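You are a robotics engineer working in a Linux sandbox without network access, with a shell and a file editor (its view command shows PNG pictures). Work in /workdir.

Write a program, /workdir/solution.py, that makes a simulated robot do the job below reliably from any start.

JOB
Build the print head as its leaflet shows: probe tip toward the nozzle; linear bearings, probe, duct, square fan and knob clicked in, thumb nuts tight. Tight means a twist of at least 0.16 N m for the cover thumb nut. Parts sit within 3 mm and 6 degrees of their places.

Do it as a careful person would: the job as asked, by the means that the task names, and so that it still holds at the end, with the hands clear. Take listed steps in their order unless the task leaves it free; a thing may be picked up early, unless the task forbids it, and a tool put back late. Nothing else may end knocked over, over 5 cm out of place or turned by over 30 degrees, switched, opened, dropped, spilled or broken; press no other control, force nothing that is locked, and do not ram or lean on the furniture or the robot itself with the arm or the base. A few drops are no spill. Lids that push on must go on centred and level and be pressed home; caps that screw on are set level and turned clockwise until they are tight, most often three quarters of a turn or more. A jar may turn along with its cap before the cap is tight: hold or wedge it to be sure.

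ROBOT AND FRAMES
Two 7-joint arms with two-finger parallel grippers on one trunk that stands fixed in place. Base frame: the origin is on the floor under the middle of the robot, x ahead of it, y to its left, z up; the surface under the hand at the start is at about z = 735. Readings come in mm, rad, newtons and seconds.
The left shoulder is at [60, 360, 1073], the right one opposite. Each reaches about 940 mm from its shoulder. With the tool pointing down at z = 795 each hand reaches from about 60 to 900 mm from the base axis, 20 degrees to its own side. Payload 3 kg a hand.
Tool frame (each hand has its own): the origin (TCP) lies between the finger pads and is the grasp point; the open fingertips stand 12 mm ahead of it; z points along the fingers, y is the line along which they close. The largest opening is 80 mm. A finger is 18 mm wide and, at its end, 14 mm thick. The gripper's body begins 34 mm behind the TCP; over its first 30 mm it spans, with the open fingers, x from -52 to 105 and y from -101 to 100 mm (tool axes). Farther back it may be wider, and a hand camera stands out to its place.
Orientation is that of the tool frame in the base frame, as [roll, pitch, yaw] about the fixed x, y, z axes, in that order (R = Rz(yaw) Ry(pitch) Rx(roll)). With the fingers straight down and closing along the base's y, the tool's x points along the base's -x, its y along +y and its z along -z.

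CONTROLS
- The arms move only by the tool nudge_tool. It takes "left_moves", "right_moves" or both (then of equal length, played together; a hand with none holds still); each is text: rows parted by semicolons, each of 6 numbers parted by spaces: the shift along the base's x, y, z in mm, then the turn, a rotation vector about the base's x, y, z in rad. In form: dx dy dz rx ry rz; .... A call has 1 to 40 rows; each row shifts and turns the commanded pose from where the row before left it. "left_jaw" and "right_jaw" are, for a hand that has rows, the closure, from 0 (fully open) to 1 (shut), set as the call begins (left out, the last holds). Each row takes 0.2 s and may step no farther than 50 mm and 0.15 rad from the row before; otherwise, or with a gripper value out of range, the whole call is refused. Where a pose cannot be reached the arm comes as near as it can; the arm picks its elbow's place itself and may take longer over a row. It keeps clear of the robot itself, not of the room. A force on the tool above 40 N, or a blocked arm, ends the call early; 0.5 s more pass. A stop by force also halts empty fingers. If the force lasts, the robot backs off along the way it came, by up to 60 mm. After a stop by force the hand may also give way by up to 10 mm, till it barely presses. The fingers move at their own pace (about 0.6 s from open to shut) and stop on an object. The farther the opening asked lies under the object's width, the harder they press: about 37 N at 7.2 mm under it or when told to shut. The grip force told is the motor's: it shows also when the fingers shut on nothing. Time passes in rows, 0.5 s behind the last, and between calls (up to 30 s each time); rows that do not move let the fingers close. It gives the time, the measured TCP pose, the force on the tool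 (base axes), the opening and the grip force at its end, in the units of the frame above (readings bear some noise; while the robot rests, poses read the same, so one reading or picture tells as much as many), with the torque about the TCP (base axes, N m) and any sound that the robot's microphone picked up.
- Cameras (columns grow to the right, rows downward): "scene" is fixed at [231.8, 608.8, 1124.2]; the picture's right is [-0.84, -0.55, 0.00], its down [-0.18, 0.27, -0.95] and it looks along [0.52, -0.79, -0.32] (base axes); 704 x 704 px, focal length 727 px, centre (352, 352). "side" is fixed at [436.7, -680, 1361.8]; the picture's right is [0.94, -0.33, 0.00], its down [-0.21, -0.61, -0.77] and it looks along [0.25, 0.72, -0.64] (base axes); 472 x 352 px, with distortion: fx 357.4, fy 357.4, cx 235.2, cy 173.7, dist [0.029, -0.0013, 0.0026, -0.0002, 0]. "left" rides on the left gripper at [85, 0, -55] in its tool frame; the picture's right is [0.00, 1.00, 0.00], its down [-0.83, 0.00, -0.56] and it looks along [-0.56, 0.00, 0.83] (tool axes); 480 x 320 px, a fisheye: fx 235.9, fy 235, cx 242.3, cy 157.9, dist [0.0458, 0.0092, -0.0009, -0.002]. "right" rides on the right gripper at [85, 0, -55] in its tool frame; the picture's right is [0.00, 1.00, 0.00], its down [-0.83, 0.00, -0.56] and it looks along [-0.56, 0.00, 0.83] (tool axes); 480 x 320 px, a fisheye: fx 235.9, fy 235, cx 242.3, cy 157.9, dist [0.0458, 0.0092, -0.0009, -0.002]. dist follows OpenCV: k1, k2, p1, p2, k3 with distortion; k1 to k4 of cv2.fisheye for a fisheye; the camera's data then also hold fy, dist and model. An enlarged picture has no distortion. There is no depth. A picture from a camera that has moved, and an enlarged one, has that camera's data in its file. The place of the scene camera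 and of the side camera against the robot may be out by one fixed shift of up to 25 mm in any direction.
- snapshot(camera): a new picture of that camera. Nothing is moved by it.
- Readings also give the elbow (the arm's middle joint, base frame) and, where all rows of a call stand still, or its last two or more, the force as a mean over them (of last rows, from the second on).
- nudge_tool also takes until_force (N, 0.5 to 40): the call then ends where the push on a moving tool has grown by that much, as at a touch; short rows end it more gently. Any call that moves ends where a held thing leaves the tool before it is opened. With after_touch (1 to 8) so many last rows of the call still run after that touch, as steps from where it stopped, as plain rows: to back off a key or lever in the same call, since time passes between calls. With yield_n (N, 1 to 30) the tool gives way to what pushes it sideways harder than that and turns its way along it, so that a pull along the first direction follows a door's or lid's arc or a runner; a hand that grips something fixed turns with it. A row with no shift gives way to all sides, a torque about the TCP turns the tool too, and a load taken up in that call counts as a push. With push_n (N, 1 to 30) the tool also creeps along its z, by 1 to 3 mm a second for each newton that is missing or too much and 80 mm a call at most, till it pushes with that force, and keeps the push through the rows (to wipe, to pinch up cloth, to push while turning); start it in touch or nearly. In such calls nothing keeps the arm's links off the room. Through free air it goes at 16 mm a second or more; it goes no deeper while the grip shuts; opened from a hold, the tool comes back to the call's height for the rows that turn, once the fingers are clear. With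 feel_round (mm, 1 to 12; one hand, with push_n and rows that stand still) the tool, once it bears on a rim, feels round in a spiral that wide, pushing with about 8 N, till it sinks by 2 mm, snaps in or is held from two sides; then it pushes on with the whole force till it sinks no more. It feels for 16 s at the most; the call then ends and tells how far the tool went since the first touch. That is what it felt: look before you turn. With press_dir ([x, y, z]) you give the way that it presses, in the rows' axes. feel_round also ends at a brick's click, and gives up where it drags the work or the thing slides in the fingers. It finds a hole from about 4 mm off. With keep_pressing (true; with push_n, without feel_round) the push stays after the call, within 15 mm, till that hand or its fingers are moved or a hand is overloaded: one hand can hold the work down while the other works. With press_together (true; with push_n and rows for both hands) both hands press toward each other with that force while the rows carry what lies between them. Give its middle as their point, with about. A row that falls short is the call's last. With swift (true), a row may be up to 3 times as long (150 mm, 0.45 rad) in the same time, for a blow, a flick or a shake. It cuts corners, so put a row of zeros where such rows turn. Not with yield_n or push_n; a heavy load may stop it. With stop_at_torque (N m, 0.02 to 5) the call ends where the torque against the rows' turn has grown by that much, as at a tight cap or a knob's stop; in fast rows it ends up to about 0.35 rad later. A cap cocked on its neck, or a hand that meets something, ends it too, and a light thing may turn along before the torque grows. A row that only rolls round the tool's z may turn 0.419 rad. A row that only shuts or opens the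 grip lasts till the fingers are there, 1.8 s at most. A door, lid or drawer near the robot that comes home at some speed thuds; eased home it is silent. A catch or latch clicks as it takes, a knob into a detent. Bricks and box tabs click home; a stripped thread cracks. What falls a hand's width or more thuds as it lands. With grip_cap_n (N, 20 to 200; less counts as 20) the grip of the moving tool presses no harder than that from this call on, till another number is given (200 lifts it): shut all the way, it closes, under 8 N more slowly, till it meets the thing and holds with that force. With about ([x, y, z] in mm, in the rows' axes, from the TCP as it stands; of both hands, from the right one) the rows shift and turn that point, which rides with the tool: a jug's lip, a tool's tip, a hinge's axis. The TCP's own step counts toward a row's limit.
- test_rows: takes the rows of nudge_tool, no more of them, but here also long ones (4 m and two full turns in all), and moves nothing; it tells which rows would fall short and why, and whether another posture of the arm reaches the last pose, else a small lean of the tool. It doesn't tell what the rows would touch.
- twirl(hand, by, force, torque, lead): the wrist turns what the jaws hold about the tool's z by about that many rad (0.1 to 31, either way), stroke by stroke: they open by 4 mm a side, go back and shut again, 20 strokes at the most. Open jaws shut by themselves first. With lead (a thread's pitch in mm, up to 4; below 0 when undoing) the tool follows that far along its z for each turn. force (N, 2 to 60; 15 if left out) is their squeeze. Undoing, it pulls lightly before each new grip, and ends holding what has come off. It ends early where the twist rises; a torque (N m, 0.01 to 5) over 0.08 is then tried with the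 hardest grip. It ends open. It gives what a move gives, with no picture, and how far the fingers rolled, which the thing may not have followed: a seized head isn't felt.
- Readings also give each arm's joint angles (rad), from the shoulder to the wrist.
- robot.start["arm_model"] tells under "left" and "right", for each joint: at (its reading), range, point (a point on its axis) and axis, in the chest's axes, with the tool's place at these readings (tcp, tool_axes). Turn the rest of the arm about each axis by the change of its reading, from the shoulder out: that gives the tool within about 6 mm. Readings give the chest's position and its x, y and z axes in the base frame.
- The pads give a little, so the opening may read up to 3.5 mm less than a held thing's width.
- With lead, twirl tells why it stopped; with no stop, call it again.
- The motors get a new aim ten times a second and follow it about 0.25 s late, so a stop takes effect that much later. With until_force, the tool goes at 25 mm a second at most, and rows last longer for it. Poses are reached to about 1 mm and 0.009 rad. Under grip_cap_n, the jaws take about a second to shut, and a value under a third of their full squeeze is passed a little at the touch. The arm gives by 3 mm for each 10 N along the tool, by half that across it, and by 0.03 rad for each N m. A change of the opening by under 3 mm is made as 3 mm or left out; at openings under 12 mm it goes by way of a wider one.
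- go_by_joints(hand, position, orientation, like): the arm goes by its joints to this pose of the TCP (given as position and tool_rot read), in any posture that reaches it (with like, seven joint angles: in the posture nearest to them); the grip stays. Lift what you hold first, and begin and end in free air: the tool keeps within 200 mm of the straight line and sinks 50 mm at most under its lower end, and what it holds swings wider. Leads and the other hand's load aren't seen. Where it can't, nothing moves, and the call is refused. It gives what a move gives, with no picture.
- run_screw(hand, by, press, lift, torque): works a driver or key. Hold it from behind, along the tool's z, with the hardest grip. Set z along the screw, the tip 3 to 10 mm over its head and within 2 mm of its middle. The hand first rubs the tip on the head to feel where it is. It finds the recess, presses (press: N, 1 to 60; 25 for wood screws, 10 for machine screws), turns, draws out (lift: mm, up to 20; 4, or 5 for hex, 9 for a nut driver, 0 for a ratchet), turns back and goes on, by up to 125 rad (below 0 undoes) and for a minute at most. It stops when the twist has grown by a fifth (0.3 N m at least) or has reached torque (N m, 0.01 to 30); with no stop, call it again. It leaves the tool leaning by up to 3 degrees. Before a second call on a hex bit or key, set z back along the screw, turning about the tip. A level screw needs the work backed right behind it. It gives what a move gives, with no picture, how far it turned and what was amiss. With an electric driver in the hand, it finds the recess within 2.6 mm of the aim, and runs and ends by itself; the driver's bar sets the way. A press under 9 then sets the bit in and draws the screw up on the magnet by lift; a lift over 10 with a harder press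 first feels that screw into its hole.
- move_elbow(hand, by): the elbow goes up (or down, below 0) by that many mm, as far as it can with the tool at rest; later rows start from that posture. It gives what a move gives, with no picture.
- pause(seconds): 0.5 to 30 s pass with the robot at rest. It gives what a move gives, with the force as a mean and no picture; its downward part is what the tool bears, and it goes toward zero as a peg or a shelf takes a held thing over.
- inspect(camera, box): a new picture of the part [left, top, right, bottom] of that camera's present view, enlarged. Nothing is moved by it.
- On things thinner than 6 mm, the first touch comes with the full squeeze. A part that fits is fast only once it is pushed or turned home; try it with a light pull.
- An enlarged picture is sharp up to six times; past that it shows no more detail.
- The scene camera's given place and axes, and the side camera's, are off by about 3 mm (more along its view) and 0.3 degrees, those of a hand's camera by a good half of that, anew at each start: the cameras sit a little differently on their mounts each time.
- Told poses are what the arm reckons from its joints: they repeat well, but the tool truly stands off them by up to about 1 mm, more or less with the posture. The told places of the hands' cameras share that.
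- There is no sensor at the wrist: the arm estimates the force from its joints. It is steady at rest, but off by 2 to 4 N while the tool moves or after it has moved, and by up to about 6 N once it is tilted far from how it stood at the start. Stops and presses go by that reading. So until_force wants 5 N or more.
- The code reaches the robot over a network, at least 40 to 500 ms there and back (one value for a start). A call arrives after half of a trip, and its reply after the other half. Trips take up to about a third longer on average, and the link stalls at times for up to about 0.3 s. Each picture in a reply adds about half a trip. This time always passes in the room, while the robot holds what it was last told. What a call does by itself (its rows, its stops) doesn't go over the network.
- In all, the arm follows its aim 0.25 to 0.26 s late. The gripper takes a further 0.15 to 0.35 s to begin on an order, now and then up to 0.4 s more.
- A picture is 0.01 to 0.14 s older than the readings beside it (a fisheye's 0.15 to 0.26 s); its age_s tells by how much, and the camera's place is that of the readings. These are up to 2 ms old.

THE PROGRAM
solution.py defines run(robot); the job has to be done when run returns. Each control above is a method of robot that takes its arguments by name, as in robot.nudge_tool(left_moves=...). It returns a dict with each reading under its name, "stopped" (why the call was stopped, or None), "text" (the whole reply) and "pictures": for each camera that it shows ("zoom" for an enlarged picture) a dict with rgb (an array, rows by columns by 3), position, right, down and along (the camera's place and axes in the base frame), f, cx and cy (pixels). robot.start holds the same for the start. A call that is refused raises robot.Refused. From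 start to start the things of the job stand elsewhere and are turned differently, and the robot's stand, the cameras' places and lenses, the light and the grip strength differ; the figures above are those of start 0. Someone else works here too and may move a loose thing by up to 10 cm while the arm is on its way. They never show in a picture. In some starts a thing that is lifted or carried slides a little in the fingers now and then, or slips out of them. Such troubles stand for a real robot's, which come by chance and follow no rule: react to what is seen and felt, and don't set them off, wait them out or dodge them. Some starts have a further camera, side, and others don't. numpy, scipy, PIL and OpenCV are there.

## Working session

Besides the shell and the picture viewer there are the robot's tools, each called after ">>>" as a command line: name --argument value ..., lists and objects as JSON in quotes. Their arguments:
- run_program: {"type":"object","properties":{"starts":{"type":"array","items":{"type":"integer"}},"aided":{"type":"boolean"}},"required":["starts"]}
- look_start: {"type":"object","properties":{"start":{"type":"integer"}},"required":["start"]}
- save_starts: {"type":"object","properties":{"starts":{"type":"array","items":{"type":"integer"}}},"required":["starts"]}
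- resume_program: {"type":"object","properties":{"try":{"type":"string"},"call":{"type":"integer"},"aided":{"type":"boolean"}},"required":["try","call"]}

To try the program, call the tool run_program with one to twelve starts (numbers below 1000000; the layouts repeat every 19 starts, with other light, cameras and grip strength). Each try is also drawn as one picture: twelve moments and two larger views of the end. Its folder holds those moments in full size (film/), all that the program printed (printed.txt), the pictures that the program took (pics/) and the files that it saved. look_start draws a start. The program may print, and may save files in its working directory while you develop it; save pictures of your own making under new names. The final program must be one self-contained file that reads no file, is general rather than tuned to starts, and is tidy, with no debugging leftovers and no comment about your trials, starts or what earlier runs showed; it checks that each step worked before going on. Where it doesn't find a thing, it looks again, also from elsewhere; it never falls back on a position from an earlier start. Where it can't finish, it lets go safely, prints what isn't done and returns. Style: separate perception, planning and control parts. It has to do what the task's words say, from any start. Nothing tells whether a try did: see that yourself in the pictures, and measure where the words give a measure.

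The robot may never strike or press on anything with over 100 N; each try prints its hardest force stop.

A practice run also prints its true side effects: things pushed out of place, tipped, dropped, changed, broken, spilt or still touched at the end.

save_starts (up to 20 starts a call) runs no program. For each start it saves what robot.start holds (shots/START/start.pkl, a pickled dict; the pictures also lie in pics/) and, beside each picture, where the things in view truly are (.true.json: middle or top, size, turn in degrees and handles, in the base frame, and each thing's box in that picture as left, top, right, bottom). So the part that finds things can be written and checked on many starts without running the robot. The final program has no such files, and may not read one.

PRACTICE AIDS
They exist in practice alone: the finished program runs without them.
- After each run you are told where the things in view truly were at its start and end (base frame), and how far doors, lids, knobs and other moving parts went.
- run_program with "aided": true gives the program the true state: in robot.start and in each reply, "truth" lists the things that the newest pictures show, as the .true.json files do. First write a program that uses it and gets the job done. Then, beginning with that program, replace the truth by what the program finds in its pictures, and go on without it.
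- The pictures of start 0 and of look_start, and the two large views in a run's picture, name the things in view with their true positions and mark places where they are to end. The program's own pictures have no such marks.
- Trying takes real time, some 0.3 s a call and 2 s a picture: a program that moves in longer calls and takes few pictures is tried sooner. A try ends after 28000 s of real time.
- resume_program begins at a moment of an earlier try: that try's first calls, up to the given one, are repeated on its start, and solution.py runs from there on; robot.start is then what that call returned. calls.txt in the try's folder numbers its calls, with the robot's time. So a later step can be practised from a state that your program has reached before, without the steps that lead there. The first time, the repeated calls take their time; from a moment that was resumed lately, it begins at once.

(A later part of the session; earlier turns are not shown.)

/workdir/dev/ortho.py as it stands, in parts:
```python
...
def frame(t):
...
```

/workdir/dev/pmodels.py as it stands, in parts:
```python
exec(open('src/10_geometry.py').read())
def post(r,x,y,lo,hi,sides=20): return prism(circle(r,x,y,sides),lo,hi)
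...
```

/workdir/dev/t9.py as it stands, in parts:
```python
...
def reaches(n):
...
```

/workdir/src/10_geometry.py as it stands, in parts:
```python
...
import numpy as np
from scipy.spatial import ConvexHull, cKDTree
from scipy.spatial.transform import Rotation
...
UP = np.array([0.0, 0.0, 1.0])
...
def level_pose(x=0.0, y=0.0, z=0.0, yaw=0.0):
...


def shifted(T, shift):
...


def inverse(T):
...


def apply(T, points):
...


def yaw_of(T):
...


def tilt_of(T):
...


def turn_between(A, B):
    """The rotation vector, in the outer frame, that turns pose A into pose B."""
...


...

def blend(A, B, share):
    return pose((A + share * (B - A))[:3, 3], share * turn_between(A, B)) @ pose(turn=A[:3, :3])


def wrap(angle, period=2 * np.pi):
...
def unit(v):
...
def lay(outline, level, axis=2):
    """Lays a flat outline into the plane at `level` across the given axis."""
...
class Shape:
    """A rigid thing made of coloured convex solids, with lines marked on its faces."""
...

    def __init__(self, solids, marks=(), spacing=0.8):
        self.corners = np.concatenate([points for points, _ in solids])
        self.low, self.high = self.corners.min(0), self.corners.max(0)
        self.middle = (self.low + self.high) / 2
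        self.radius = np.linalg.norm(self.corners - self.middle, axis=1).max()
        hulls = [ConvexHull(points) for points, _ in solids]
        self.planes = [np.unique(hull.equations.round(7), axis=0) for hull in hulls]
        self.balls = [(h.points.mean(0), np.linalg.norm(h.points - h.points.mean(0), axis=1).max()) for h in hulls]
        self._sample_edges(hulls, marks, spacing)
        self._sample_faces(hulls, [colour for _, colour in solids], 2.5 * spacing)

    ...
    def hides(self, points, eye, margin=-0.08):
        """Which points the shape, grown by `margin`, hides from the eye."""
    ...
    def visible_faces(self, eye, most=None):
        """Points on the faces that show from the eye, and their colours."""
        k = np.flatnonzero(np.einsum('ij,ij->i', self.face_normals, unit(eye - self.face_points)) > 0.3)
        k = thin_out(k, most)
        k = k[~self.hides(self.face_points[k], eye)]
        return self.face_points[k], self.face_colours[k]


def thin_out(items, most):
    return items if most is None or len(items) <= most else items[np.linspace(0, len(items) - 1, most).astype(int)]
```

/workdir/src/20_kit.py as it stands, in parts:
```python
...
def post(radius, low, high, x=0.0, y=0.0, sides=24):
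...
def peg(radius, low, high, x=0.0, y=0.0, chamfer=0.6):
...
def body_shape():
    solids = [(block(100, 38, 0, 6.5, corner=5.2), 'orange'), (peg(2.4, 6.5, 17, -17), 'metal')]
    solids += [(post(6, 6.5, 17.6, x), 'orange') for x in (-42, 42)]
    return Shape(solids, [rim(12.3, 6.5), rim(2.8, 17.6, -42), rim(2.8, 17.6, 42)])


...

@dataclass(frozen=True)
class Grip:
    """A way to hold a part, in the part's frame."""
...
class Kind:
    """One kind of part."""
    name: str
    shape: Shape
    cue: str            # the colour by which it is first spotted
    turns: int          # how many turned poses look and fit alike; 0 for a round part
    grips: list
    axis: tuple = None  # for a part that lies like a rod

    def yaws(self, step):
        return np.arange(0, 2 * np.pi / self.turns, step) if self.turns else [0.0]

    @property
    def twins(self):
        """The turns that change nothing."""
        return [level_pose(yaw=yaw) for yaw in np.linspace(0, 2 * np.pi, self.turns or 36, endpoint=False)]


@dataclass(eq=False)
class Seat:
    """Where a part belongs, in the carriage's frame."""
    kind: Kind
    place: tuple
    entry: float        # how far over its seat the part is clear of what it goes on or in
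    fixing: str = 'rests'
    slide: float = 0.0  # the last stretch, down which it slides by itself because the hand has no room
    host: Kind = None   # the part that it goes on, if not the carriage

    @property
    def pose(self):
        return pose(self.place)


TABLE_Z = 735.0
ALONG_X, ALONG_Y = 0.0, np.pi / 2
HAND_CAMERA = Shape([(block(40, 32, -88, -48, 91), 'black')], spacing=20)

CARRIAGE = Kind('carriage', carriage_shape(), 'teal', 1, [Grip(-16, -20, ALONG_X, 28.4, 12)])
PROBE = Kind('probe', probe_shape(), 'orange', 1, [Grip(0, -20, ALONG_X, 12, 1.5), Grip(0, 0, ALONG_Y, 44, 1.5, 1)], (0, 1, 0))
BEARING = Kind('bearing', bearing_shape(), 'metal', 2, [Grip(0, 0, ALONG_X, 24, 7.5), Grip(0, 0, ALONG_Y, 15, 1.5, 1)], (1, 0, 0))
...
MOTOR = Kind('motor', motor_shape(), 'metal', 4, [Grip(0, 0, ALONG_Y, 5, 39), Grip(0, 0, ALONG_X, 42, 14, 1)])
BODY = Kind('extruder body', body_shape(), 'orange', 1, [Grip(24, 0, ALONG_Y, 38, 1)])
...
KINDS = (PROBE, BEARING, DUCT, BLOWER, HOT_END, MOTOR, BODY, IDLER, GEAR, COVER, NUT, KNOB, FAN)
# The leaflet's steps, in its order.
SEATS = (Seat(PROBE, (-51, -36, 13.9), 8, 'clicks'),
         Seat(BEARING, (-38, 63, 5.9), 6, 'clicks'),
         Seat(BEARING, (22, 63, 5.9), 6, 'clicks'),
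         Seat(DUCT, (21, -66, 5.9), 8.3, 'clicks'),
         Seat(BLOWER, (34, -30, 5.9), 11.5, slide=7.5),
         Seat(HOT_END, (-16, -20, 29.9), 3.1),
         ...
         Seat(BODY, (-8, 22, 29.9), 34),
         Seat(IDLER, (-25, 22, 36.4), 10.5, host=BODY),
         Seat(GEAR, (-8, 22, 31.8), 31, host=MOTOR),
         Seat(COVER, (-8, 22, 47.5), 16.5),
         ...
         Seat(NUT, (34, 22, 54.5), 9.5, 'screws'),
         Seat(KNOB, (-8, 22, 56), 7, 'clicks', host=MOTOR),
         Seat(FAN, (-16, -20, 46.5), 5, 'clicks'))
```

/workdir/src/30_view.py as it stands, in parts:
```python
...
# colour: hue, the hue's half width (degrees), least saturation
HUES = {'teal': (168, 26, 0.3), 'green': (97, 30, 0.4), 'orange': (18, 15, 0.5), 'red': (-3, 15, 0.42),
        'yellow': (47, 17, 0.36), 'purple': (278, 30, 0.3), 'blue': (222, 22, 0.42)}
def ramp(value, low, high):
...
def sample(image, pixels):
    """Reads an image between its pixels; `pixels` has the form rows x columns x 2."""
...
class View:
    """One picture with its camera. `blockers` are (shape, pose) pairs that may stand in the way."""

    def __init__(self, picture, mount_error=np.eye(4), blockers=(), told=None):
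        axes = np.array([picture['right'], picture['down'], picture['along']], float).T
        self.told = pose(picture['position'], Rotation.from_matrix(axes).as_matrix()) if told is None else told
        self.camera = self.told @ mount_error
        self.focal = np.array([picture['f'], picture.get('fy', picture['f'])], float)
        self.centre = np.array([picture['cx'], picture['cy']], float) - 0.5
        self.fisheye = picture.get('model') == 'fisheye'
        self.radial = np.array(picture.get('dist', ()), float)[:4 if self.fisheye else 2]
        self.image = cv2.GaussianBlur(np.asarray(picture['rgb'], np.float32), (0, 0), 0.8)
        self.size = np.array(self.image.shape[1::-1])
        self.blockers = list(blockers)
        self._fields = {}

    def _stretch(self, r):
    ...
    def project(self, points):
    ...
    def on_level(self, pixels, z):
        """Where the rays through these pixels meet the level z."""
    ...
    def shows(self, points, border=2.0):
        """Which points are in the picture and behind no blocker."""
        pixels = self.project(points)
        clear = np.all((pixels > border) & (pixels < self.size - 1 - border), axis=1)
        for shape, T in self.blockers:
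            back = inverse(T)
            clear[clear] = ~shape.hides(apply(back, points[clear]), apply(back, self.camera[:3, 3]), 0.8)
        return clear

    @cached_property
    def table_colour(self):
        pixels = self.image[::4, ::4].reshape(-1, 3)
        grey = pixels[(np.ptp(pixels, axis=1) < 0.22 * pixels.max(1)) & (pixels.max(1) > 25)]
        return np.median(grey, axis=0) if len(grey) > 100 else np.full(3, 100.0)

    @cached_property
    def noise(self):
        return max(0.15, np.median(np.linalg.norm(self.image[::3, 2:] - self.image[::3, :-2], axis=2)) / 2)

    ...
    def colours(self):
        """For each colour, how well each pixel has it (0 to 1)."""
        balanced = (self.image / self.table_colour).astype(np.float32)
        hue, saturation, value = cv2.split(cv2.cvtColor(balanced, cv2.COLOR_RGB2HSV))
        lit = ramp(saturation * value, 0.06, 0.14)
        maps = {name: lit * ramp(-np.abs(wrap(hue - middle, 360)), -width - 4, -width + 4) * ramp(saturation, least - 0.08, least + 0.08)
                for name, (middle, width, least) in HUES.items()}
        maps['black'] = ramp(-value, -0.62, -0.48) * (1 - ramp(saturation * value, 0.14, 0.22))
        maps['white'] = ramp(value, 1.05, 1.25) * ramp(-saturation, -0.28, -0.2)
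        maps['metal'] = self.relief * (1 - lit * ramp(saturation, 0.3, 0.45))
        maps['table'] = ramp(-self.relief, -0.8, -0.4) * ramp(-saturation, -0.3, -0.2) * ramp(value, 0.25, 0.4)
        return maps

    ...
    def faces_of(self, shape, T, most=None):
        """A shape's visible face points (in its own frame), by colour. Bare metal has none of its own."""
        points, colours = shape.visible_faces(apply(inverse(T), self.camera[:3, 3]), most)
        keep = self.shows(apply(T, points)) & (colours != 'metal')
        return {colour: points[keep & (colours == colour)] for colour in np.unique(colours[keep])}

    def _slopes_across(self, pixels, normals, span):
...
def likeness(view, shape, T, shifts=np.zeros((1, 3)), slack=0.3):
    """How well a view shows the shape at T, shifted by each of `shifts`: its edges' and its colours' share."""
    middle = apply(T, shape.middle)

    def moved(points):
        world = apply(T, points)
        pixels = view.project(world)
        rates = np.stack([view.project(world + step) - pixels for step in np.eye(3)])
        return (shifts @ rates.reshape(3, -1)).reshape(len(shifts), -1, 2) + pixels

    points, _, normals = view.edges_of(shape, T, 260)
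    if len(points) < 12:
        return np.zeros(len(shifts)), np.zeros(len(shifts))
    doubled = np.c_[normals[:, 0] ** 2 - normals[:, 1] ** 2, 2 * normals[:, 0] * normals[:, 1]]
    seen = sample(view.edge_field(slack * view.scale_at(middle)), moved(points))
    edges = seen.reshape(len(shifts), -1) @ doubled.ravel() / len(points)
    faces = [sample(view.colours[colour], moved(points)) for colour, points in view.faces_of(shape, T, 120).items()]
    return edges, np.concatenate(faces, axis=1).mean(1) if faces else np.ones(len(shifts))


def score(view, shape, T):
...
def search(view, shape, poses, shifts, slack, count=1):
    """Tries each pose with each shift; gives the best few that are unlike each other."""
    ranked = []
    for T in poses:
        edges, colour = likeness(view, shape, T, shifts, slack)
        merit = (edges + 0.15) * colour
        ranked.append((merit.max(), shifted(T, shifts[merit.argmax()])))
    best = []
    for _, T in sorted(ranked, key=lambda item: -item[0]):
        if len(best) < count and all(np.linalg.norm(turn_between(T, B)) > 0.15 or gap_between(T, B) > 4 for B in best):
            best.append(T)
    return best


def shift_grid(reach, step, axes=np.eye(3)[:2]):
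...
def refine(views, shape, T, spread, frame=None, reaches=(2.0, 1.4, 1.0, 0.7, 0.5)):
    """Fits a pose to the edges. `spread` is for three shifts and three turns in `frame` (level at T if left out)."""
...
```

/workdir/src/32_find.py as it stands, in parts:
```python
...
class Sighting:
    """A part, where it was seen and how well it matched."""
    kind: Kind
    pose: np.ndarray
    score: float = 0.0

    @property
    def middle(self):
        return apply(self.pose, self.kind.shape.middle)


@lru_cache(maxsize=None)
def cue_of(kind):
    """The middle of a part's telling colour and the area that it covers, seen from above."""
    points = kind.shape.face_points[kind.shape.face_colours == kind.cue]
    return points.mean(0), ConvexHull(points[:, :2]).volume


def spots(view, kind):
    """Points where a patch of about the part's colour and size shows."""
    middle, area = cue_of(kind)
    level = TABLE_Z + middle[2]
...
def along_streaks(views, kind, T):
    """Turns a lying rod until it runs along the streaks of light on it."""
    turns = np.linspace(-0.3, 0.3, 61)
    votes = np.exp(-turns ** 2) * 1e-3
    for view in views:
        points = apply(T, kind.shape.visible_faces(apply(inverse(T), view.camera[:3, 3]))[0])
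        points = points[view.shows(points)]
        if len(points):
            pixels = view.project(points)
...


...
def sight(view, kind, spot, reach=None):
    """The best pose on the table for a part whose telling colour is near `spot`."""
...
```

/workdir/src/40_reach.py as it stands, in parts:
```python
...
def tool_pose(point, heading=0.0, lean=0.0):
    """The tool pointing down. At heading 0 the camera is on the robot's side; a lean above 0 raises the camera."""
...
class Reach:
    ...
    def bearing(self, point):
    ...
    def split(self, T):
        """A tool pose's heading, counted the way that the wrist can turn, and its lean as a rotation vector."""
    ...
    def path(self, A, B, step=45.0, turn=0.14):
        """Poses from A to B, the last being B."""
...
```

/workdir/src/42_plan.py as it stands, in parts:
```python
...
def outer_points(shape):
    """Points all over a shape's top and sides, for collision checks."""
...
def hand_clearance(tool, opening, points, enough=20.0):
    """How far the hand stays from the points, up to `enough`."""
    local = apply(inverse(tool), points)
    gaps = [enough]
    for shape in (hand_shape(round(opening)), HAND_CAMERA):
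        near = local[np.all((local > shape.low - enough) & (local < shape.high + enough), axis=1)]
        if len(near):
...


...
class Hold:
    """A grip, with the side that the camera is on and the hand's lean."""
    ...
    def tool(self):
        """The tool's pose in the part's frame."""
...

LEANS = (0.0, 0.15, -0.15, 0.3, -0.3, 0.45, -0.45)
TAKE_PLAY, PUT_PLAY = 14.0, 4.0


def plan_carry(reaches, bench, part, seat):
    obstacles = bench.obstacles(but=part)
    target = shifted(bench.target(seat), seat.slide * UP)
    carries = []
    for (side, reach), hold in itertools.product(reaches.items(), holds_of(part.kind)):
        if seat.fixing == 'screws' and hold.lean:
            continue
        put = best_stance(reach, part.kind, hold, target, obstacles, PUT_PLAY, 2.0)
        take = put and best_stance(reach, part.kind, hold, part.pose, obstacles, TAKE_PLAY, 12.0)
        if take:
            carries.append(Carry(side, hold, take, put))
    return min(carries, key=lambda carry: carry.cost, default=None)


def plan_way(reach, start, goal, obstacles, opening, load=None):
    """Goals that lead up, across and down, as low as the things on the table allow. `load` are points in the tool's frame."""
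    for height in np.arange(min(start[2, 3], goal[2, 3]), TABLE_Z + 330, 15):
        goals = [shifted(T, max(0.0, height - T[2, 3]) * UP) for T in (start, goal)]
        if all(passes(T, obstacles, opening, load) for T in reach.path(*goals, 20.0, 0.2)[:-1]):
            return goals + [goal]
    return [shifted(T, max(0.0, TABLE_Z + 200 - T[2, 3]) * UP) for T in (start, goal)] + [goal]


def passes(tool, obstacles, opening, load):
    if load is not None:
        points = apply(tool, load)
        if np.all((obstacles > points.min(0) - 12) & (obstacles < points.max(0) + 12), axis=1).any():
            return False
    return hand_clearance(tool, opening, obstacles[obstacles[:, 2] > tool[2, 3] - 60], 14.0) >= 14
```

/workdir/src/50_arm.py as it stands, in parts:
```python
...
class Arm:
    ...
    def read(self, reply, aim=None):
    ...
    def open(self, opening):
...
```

View /workdir/pics/m.png

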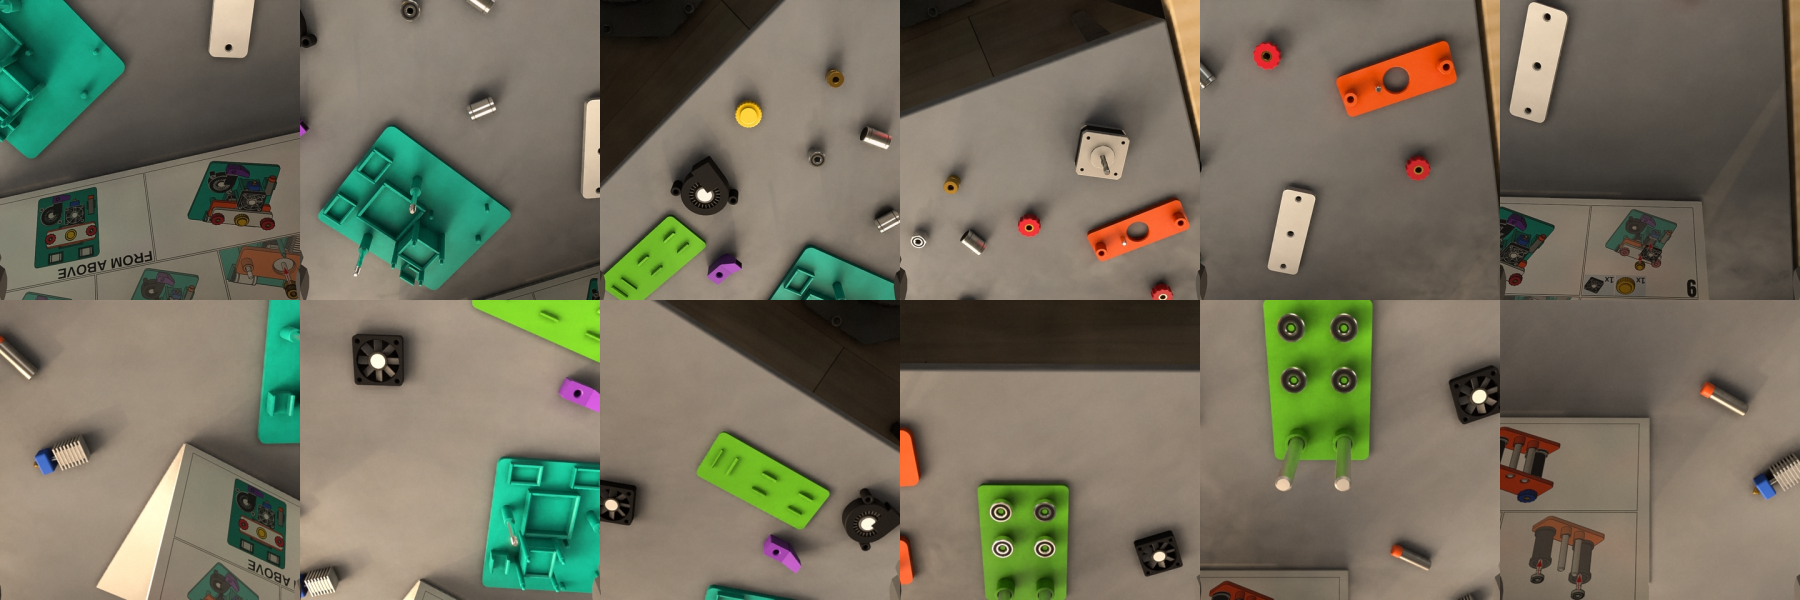

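```bash
cd /workdir && python3 - <<'E'
def sub(path,*pairs):
    s=open(path).read()
    for a,b in pairs:
        assert s.count(a)==1,(path,a,s.count(a)); s=s.replace(a,b)
    open(path,'w').write(s)
sub('src/10_geometry.py',
("""    def __init__(self, solids, marks=(), spacing=0.8):
""","""    def __init__(self, solids, marks=(), spacing=0.8):
        self.solids = solids
"""),
('''        """Points on the faces that show from the eye, and their colours."""
        k = np.flatnonzero(np.einsum('ij,ij->i', self.face_normals, unit(eye - self.face_points)) > 0.3)
        k = thin_out(k, most)
        k = k[~self.hides(self.face_points[k], eye)]
        return self.face_points[k], self.face_colours[k]
''','''        """Points on the faces that show from the eye, by colour."""
        facing = np.einsum('ij,ij->i', self.face_normals, unit(eye - self.face_points)) > 0.3
        faces = {colour: thin_out(self.face_points[facing & (self.face_colours == colour)], most) for colour in self.palette}
        return {colour: points[~self.hides(points, eye)] for colour, points in faces.items()}
'''),
("        self.solids = solids\n","        self.solids = solids\n        self.palette = sorted({colour for _, colour in solids})\n"),
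("def thin_out(items, most):",'''def joined(things):
    """One shape made of (shape, pose) pairs."""
    return Shape([(apply(T, points), colour) for shape, T in things for points, colour in shape.solids], spacing=1.5)


def thin_out(items, most):'''),
("def blend(A, B, share):","""def angle_between(A, B):
    return np.linalg.norm(turn_between(A, B))


def blend(A, B, share):"""),
("import ConvexHull, cKDTree","import ConvexHull, Delaunay, cKDTree"))
sub('src/20_kit.py',
("(peg(2.4, 6.5, 17, -17), 'metal')]","(peg(2.4, 6.5, 16.8, -17), 'metal'),\n              (post(1.79, 16.7, 17, -17), 'plain')]"),
("[Grip(-16, -20, ALONG_X, 28.4, 12)]","[Grip(-16, -20, ALONG_X, 28.4, 23), Grip(-16, -20, ALONG_Y, 32.4, 23)]"),
("    host: Kind = None   # the part that it goes on, if not the carriage\n",""),
(", host=BODY",""),("31, host=MOTOR","31"),("'clicks', host=MOTOR","'clicks'"),
("8, 'clicks'),\n         Seat(BEARING, (-38","8, 'clicks', slide=2),\n         Seat(BEARING, (-38"),
("down which it slides by itself because the hand has no room","which it has to go without being held"),
('''        return [level_pose(yaw=yaw) for yaw in np.linspace(0, 2 * np.pi, self.turns or 36, endpoint=False)]
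''','''        return [level_pose(yaw=yaw) for yaw in np.linspace(0, 2 * np.pi, self.turns or 36, endpoint=False)]

    def like(self, T, other):
        """Of the poses that look like T, the one that is turned least from the other."""
        yaw = yaw_of(inverse(T) @ other)
        return T @ level_pose(yaw=yaw - wrap(yaw, 2 * np.pi / self.turns) if self.turns else yaw)
'''),
("    @property\n    def twins","    @cached_property\n    def twins"))
sub('src/30_view.py',
('''    """One picture with its camera. `blockers` are (shape, pose) pairs that may stand in the way."""

    def __init__(self, picture, mount_error=np.eye(4), blockers=(), told=None):''','''    """One picture with its camera.

    `blockers` are (shape, pose) pairs that may stand in the way, and `usual_table` is the table's colour in other pictures.
    """

    def __init__(self, picture, mount_error=np.eye(4), blockers=(), told=None, usual_table=None):'''),
("        self._fields = {}\n","        self.usual_table = usual_table\n        self._fields = {}\n"),
("""        return np.median(grey, axis=0) if len(grey) > 100 else np.full(3, 100.0)
""","""        if self.usual_table is None:
            return np.median(grey if len(grey) > 100 else pixels, axis=0) + 0.1
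        grey = grey[np.abs(np.log(grey.mean(1) / self.usual_table.mean())) < 0.4]
        return np.median(grey, axis=0) if len(grey) > 0.15 * len(pixels) else self.usual_table
"""),
("""        maps['metal'] = self.relief * (1 - lit * ramp(saturation, 0.3, 0.45))
""","""        maps['plain'] = ramp(-saturation, -0.65, -0.5)
        maps['vivid'] = lit * ramp(saturation, 0.3, 0.45)
        maps['metal'] = self.relief * (1 - maps['vivid'])
"""),
("""        points, colours = shape.visible_faces(apply(inverse(T), self.camera[:3, 3]), most)
        keep = self.shows(apply(T, points)) & (colours != 'metal')
        return {colour: points[keep & (colours == colour)] for colour in np.unique(colours[keep])}
""","""        faces = shape.visible_faces(apply(inverse(T), self.camera[:3, 3]), most)
        faces = {colour: points[self.shows(apply(T, points))] for colour, points in faces.items() if colour != 'metal'}
        return {colour: points for colour, points in faces.items() if len(points)}
"""),
("""    faces = [sample(view.colours[colour], moved(points)) for colour, points in view.faces_of(shape, T, 120).items()]
    return edges, np.concatenate(faces, axis=1).mean(1) if faces else np.ones(len(shifts))
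""","""    faces = [sample(view.colours[colour], moved(points)).mean(1) for colour, points in view.faces_of(shape, T, 100).items()]
    return edges, np.mean(faces, axis=0) if faces else np.ones(len(shifts))
"""),
("np.linalg.norm(turn_between(T, B)) > 0.15","angle_between(T, B) > 0.15"),
("'green': (97, 30, 0.4), ",""))
sub('src/32_find.py',
("""    score: float = 0.0

    @property
    def middle(self):
        return apply(self.pose, self.kind.shape.middle)
""","""    score: float = 0.0
    views: int = 1

    @property
    def middle(self):
        return apply(self.pose, self.kind.shape.middle)

    @property
    def trust(self):
        \"\"\"Colour and size make a match more telling.\"\"\"
        return self.score + 0.3 * (self.kind.cue != 'metal') + 0.005 * self.kind.shape.radius + 0.1 * min(self.views, 2)

    def covers(self, points, margin=0.0):
        \"\"\"Which points lie over the part's outline.\"\"\"
        local = apply(inverse(self.pose), points)[..., :2]
        return np.all((local > self.kind.shape.low[:2] - margin) & (local < self.kind.shape.high[:2] + margin), axis=-1)
"""),
("view.camera[:3, 3]))[0])","view.camera[:3, 3]))['metal'])"))
E
cat >> src/32_find.py <<'E'
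def sight_carriage(view, kind, near):
    """The carriage, with what is built on it, where the most teal shows round a point."""
    pixels = np.argwhere(view.colours['teal'][::3, ::3] > 0.5)[:, ::-1] * 3
    points = view.on_level(pixels, TABLE_Z + 8)
    for radius in (170, 130, 110, 110, 110):
        close = points[np.linalg.norm((points - near)[:, :2], axis=1) < radius]
        if len(close) < 30:
            return Sighting(kind, pose(near))
        near = np.append(cv2.minAreaRect(np.float32(close[:, :2]))[0], TABLE_Z) if radius < 130 else close.mean(0)
    return sight(view, kind, near)


def fit_carriage(views, T, reaches=(2.0, 1.4, 1.0, 0.7, 0.5)):
    T = refine(views, CARRIAGE.shape, T, (2, 2, 1, 1e-4, 1e-4, 0.02), reaches=reaches)
    return level_pose(*T[:3, 3], yaw_of(T))


def fit_held(view, kind, grip, tool, held):
    """A held part's pose in the tool's frame, which was `held` unless it has slid, and how well that matches."""
    shape = kind.shape
    swivel = 0.05 if grip.width < 6 else 0.01 if kind.turns else 1e-4
    kept = refine([view], shape, tool @ held, (0.3, 0.7, 0.3, 0.01, 0.03, swivel), tool)
    slack = 0.3 + shape.radius / 70
    poses = [tool @ pose(turn=(0, pitch, 0)) @ held for pitch in np.linspace(-0.3, 0.3, 13)]
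    slid = [refine([view], shape, T, (1, 0.7, 1, 0.01, 0.03, swivel), tool)
            for T in search(view, shape, poses, shift_grid(10, 1.3 * slack, tool[:3, [0, 2]].T), slack, 2)]
    scores = [score(view, shape, T) for T in [kept] + slid]
    best = np.argmax(scores) if max(scores) > scores[0] + 0.12 else 0
    return inverse(tool) @ ([kept] + slid)[best], scores[best]


def fit_seated(views, kind, target):
    """The pose of a part that should be at the target."""
    T = refine(views, kind.shape, target, (0.4, 0.4, 2, 0.02, 0.02, 0.02 if kind.turns else 1e-4), reaches=(3, 2, 1.4, 1.0, 0.7, 0.5))
    return Sighting(kind, T, min(score(view, kind.shape, T) for view in views))


def clutter_in(views, centre):
    """Points where something stands: nearly all views show an edge there, or at table level a vivid colour."""
    x, y = np.arange(-360, 400, 8.0), np.arange(-560, 560, 8.0)
    heights = np.r_[4, np.arange(28, 260, 12)]
    points = np.stack(np.meshgrid(centre[0] + x, centre[1] + y, TABLE_Z + heights), -1).reshape(-1, 3)
    seen, marked = np.zeros((2, len(points)))
    for view in views:
        pixels = view.project(points).round().astype(int)
        shown = view.shows(points)
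        columns, rows = pixels[shown].T
        edges = cv2.dilate(view.relief, cv2.getStructuringElement(cv2.MORPH_ELLIPSE, (5, 5)))
        seen[shown] += 1
        marked[shown] += np.where(points[shown, 2] < TABLE_Z + 10, view.colours['vivid'][rows, columns], edges[rows, columns]) > 0.6
    return points[(seen >= 4) & (marked >= 0.85 * seen)]


E
cat > src/34_bench.py <<'E'
LIKELY = 0.42   # the least score at which a part counts as seen


@dataclass
class Bench:
    """What is known of the things on the table."""
    carriage: np.ndarray = None
    seated: list = field(default_factory=list)
    loose: list = field(default_factory=list)
    clutter: np.ndarray = field(default_factory=lambda: np.zeros((0, 3)))
    ground: list = field(default_factory=list)      # points where things were seen lying, so that there is table

    def mounted(self):
        return [(seat.kind.shape, self.carriage @ seat.pose) for seat in self.seated]

    def built(self):
        return [] if self.carriage is None else [(CARRIAGE.shape, self.carriage)] + self.mounted()

    def head(self):
        """The carriage and what is on it, as one kind of thing."""
        if not self.seated:
            return CARRIAGE
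        return Kind('head', joined([(shape, inverse(self.carriage) @ T) for shape, T in self.built()]), 'teal', 1, [])

    def obstacles(self, but=None):
        """Points on the kit's things."""
        things = [] if but is not None and but.kind is CARRIAGE else self.built()
        things += [(part.kind.shape, part.pose) for part in self.loose if part is not but]
        return np.concatenate([np.zeros((0, 3))] + [apply(T, outer_points(shape)) for shape, T in things])

    def note(self, found):
        """Takes in the sightings of one view. Of those that share a place, the most trusted stays."""
        before = list(self.loose)
        for new in found:
            if new.score < LIKELY or Sighting(CARRIAGE, self.carriage).covers(new.middle):
                continue
            old = next((old for old in before if old.kind is new.kind and np.linalg.norm(old.middle - new.middle) < 5), None)
            if old is None:
                self.loose.append(new)
                continue
            before.remove(old)
            old.views += 1
            if new.score > old.score:
                old.pose, old.score = new.pose, new.score
        kept = []
        for part in sorted(self.loose, key=lambda part: -part.trust):
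            if not any(other.covers(part.middle) or part.covers(other.middle) for other in kept):
                kept.append(part)
        self.loose = kept

    def candidates(self, kind):
        return sorted((part for part in self.loose if part.kind is kind), key=lambda part: -part.trust)

    def note_clutter(self, points):
        """Keeps those points that are not on the kit's own things."""
        things = [Sighting(CARRIAGE, self.carriage)]
        for kind in KINDS:
            things += self.candidates(kind)[:sum(seat.kind is kind for seat in SEATS)]
        self.clutter = points[~np.any([thing.covers(points, 12) for thing in things], axis=0)]
        self.ground = np.concatenate([apply(thing.pose, thing.kind.shape.corners)[:, :2] for thing in things])


E
python3 - <<'E'
s=open('/workdir/src/42_plan.py').read()
i=s.index('@dataclass\nclass Stance'); head=s[:i]
head=head.replace("""    \"\"\"How far the hand stays from the points, up to `enough`.\"\"\"
    local = apply(inverse(tool), points)
    gaps = [enough]
""","""    \"\"\"How far the hand stays from the points, and its camera from the table, up to `enough`.\"\"\"
    local = apply(inverse(tool), points)
    gaps = [enough, apply(tool, HAND_CAMERA.corners)[:, 2].min() - TABLE_Z]
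""")
open('/workdir/src/42_plan.py','w').write(head+'''LEANS = (0.0, 0.15, -0.15, 0.3, -0.3, 0.45, -0.45)
TAKE_PLAYS = (14.0, 6.0)    # how much wider than a part the fingers open to take it
PUT_PLAY = 4.0              # and to let it go


def holds_of(kind):
    flips = (False,) if kind.turns != 1 and all(grip.x == grip.y == 0 for grip in kind.grips) else (False, True)
    return [Hold(grip, flipped, lean) for grip in kind.grips for flipped in flips for lean in LEANS]


@dataclass
class Stance:
    """One way to have a hold at one place."""
    twin: np.ndarray    # which of the part's like poses it is for
    play: float
    cost: float


@dataclass
class Carry:
    """How one arm takes a part from one place to another."""
    side: str
    hold: Hold
    take: Stance
    put: Stance
    cost: float


def round_about(points, place, radius):
    return points[np.linalg.norm((points - place)[:, :2], axis=1) < radius]


class Planner:
    """Chooses arms, holds, ways and free places."""

    def __init__(self, reaches, bench):
        self.reaches, self.bench = reaches, bench
        self.failed = []    # the arm and hold of each carry that went wrong in this step

    def pose_cost(self, side, tool, opening, obstacles, room):
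        """How awkward a tool pose is; infinite if it is impossible. `room` is the clearance wished for."""
        reach = self.reaches[side]
        margin = min(reach.margin(tool), reach.margin(shifted(tool, 60 * UP)))
        clearance = hand_clearance(tool, opening, obstacles, room) if margin > 4 else 0
        if clearance <= 0:
            return np.inf
        crowding = 1 - max(-8, hand_clearance(tool, opening, self.bench.clutter, 16)) / 16
        return 2 * (1 - clearance / room) ** 2 + np.exp(-margin / 15) + 2.5 * crowding ** 2

    def stances(self, kind, T, obstacles, plays, room, among=None):
        """For each arm and hold, the best way to hold a part that is at T."""
        obstacles = round_about(obstacles, T[:3, 3], 200)
        best = {}
        for side, hold in itertools.product(self.reaches, holds_of(kind)) if among is None else among:
            for extra, play in enumerate(plays):
                costs = [self.pose_cost(side, T @ twin @ hold.tool, hold.grip.width + play, obstacles, room) for twin in kind.twins]
                if min(costs) < np.inf:
                    best[side, hold] = Stance(kind.twins[np.argmin(costs)], play, min(costs) + extra)
                    break
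        return best

    def best_carry(self, takes, puts):
        carries = [Carry(side, hold, takes[side, hold], put, hold.grip.cost + 3 * abs(hold.lean) + takes[side, hold].cost
                         + put.cost + 0.3 * self.failed.count((side, hold)) ** 2)
                   for (side, hold), put in puts.items() if (side, hold) in takes]
        return min(carries, key=lambda carry: carry.cost, default=None)

    def takes(self, part, T=None, among=None):
        return self.stances(part.kind, part.pose if T is None else T, self.bench.obstacles(but=part), TAKE_PLAYS, 12.0, among)

    def puts(self, part, seat):
        target = shifted(self.bench.carriage @ seat.pose, seat.slide * UP)
        return self.stances(part.kind, target, self.bench.obstacles(but=part), (PUT_PLAY,), 2.0)

    def carry_to_seat(self, part, seat):
        puts = self.puts(part, seat)
        return self.best_carry(self.takes(part, among=puts), puts)

    def carry_to_table(self, part, target):
        takes = self.takes(part)
        return self.best_carry(takes, self.takes(part, target, takes))

    def free_places(self, part, wish, keep_off=np.zeros((0, 3)), count=3):
        """A few places on the table with room for a part. wish(place) is what else speaks against a place."""
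        low, high = self.bench.ground.min(0), self.bench.ground.max(0)
        places = np.stack(np.meshgrid(np.arange(low[0], high[0], 15), np.arange(low[1], high[1], 15)), -1).reshape(-1, 2)
        places = places[Delaunay(self.bench.ground).find_simplex(places) >= 0]
        things = np.r_[self.bench.obstacles(but=part), self.bench.clutter, keep_off]
        room = cKDTree(things[:, :2]).query(places)[0] - part.kind.shape.radius
        places, room = lay(places[room > 8], TABLE_Z), room[room > 8]
        chosen = []
        for k in np.argsort([wish(place) - min(gap, 45) / 15 for place, gap in zip(places, room)]):
            if len(chosen) < count and all(np.linalg.norm(places[k] - other) > 60 for other in chosen):
                chosen.append(places[k])
        return chosen

    def stretch(self, place):
        """How much the arms have to stretch for a place on the table, from 0 up."""
        margins = [reach.margin(tool_pose(place + 30 * UP, reach.bearing(place))) for reach in self.reaches.values()]
        return sum(max(0.0, 1 - margin / 65) ** 2 for margin in margins)

    def relay(self, part, seat=None, keep_off=np.zeros((0, 3))):
        """A free pose on the table for a part, from which it can go on to its seat, and the carry to there."""
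        takes, puts = self.takes(part), seat and self.puts(part, seat)
        options = []
        for place in self.free_places(part, lambda place: 2 * self.stretch(place) + np.linalg.norm(place - part.middle) / 400, keep_off):
            for yaw in part.kind.yaws(np.pi / 4):
                target = level_pose(*place, yaw) @ level_pose(*-part.kind.shape.middle[:2])
                stances = self.takes(part, target)
                legs = [self.best_carry(takes, stances)] + ([self.best_carry(stances, puts)] if seat else [])
                if all(legs):
                    options.append((sum(leg.cost for leg in legs), target, legs[0]))
        return min(options, key=lambda option: option[0], default=(np.inf, None, None))

    def handy_pose(self):
        """A pose for the carriage that both arms reach well, with few parts in the way."""
        now = self.bench.carriage
        table, clutter = Delaunay(self.bench.ground), cKDTree(np.r_[self.bench.clutter, np.zeros((1, 3))][:, :2])
        options = []
        for shift in shift_grid(160, 10):
            place = (now[:3, 3] + shift) * (1, 1, 0) + TABLE_Z * UP
            cost = 25 * self.stretch(place) + np.linalg.norm(shift) / 100
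            if cost < 5 and table.find_simplex(place[:2]) >= 0 and clutter.query(place[:2])[0] > 105:
                for turn in (-0.4, -0.2, 0.0, 0.2, 0.4):
                    T = level_pose(*place, yaw_of(now) + turn)
                    options.append((cost + abs(turn) + len(self.in_the_way(T)), T))
        return min(options, key=lambda option: option[0], default=(0, None))[1]

    def in_the_way(self, carriage):
        outline = Sighting(CARRIAGE, carriage)
        return [part for part in self.bench.loose if outline.covers(apply(part.pose, part.kind.shape.corners), 22).any()]

    def way(self, side, start, goal, opening, load=None, but=None):
        """Goals that lead up, across and down, as low as the things on the table allow. `load` are points in the tool's frame."""
        obstacles = np.r_[self.bench.obstacles(but), self.bench.clutter]
        for height in np.r_[np.arange(min(start[2, 3], goal[2, 3]), TABLE_Z + 180, 12), TABLE_Z + 180]:
            goals = [shifted(T, max(0.0, height - T[2, 3]) * UP) for T in (start, goal)]
            if all(passes(T, obstacles, opening, load) for T in self.reaches[side].path(*goals, 20.0, 0.2)[:-1]):
                break
        return goals + [goal]

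    def upright_at(self, side, point, heading, obstacles):
        """The best pose for shut fingers that point down at a point, and its cost."""
        poses = [tool_pose(point + 12 * UP, heading + turn, lean) for turn in np.arange(-3.1, 3.15, 0.1) for lean in LEANS[:3]]
        obstacles = round_about(obstacles[obstacles[:, 2] > point[2] + 1], point, 160)
        costs = [self.pose_cost(side, T, 0, obstacles, 4.0) + 0.2 * abs(self.reaches[side].split(T)[0] - heading)
                 + 5 * (np.pi - tilt_of(T)) for T in poses]
        return poses[np.argmin(costs)], min(costs)

    def stroke(self, side, point, opening):
        """The widest range of headings through which an upright tool can turn at a point: its high and low end."""
        reach = self.reaches[side]
        headings = reach.bearing(point) + reach.roll_middle + np.arange(-2.6, 2.61, 0.1)
        clutter = round_about(self.bench.clutter, point, 150)
        for room in (8, 0, -100):
            poses = [tool_pose(point, heading) for heading in headings]
            free = [reach.margin(T) > 4 and hand_clearance(T, opening, clutter) > room for T in poses]
            runs = [[heading for heading, _ in run] for ok, run in itertools.groupby(zip(headings, free), lambda pair: pair[1]) if ok]
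            widest = max(runs, key=len, default=[0.0])
            if len(widest) > 15:
                break
        return widest[-1], widest[0]


def passes(tool, obstacles, opening, load):
    if load is not None:
        points = apply(tool, load)
        if np.all((obstacles > points.min(0) - 12) & (obstacles < points.max(0) + 12), axis=1).any():
            return False
    return hand_clearance(tool, opening, obstacles[obstacles[:, 2] > tool[2, 3] - 60], 14.0) >= 14


''')
E
```

```text
(no output)
```

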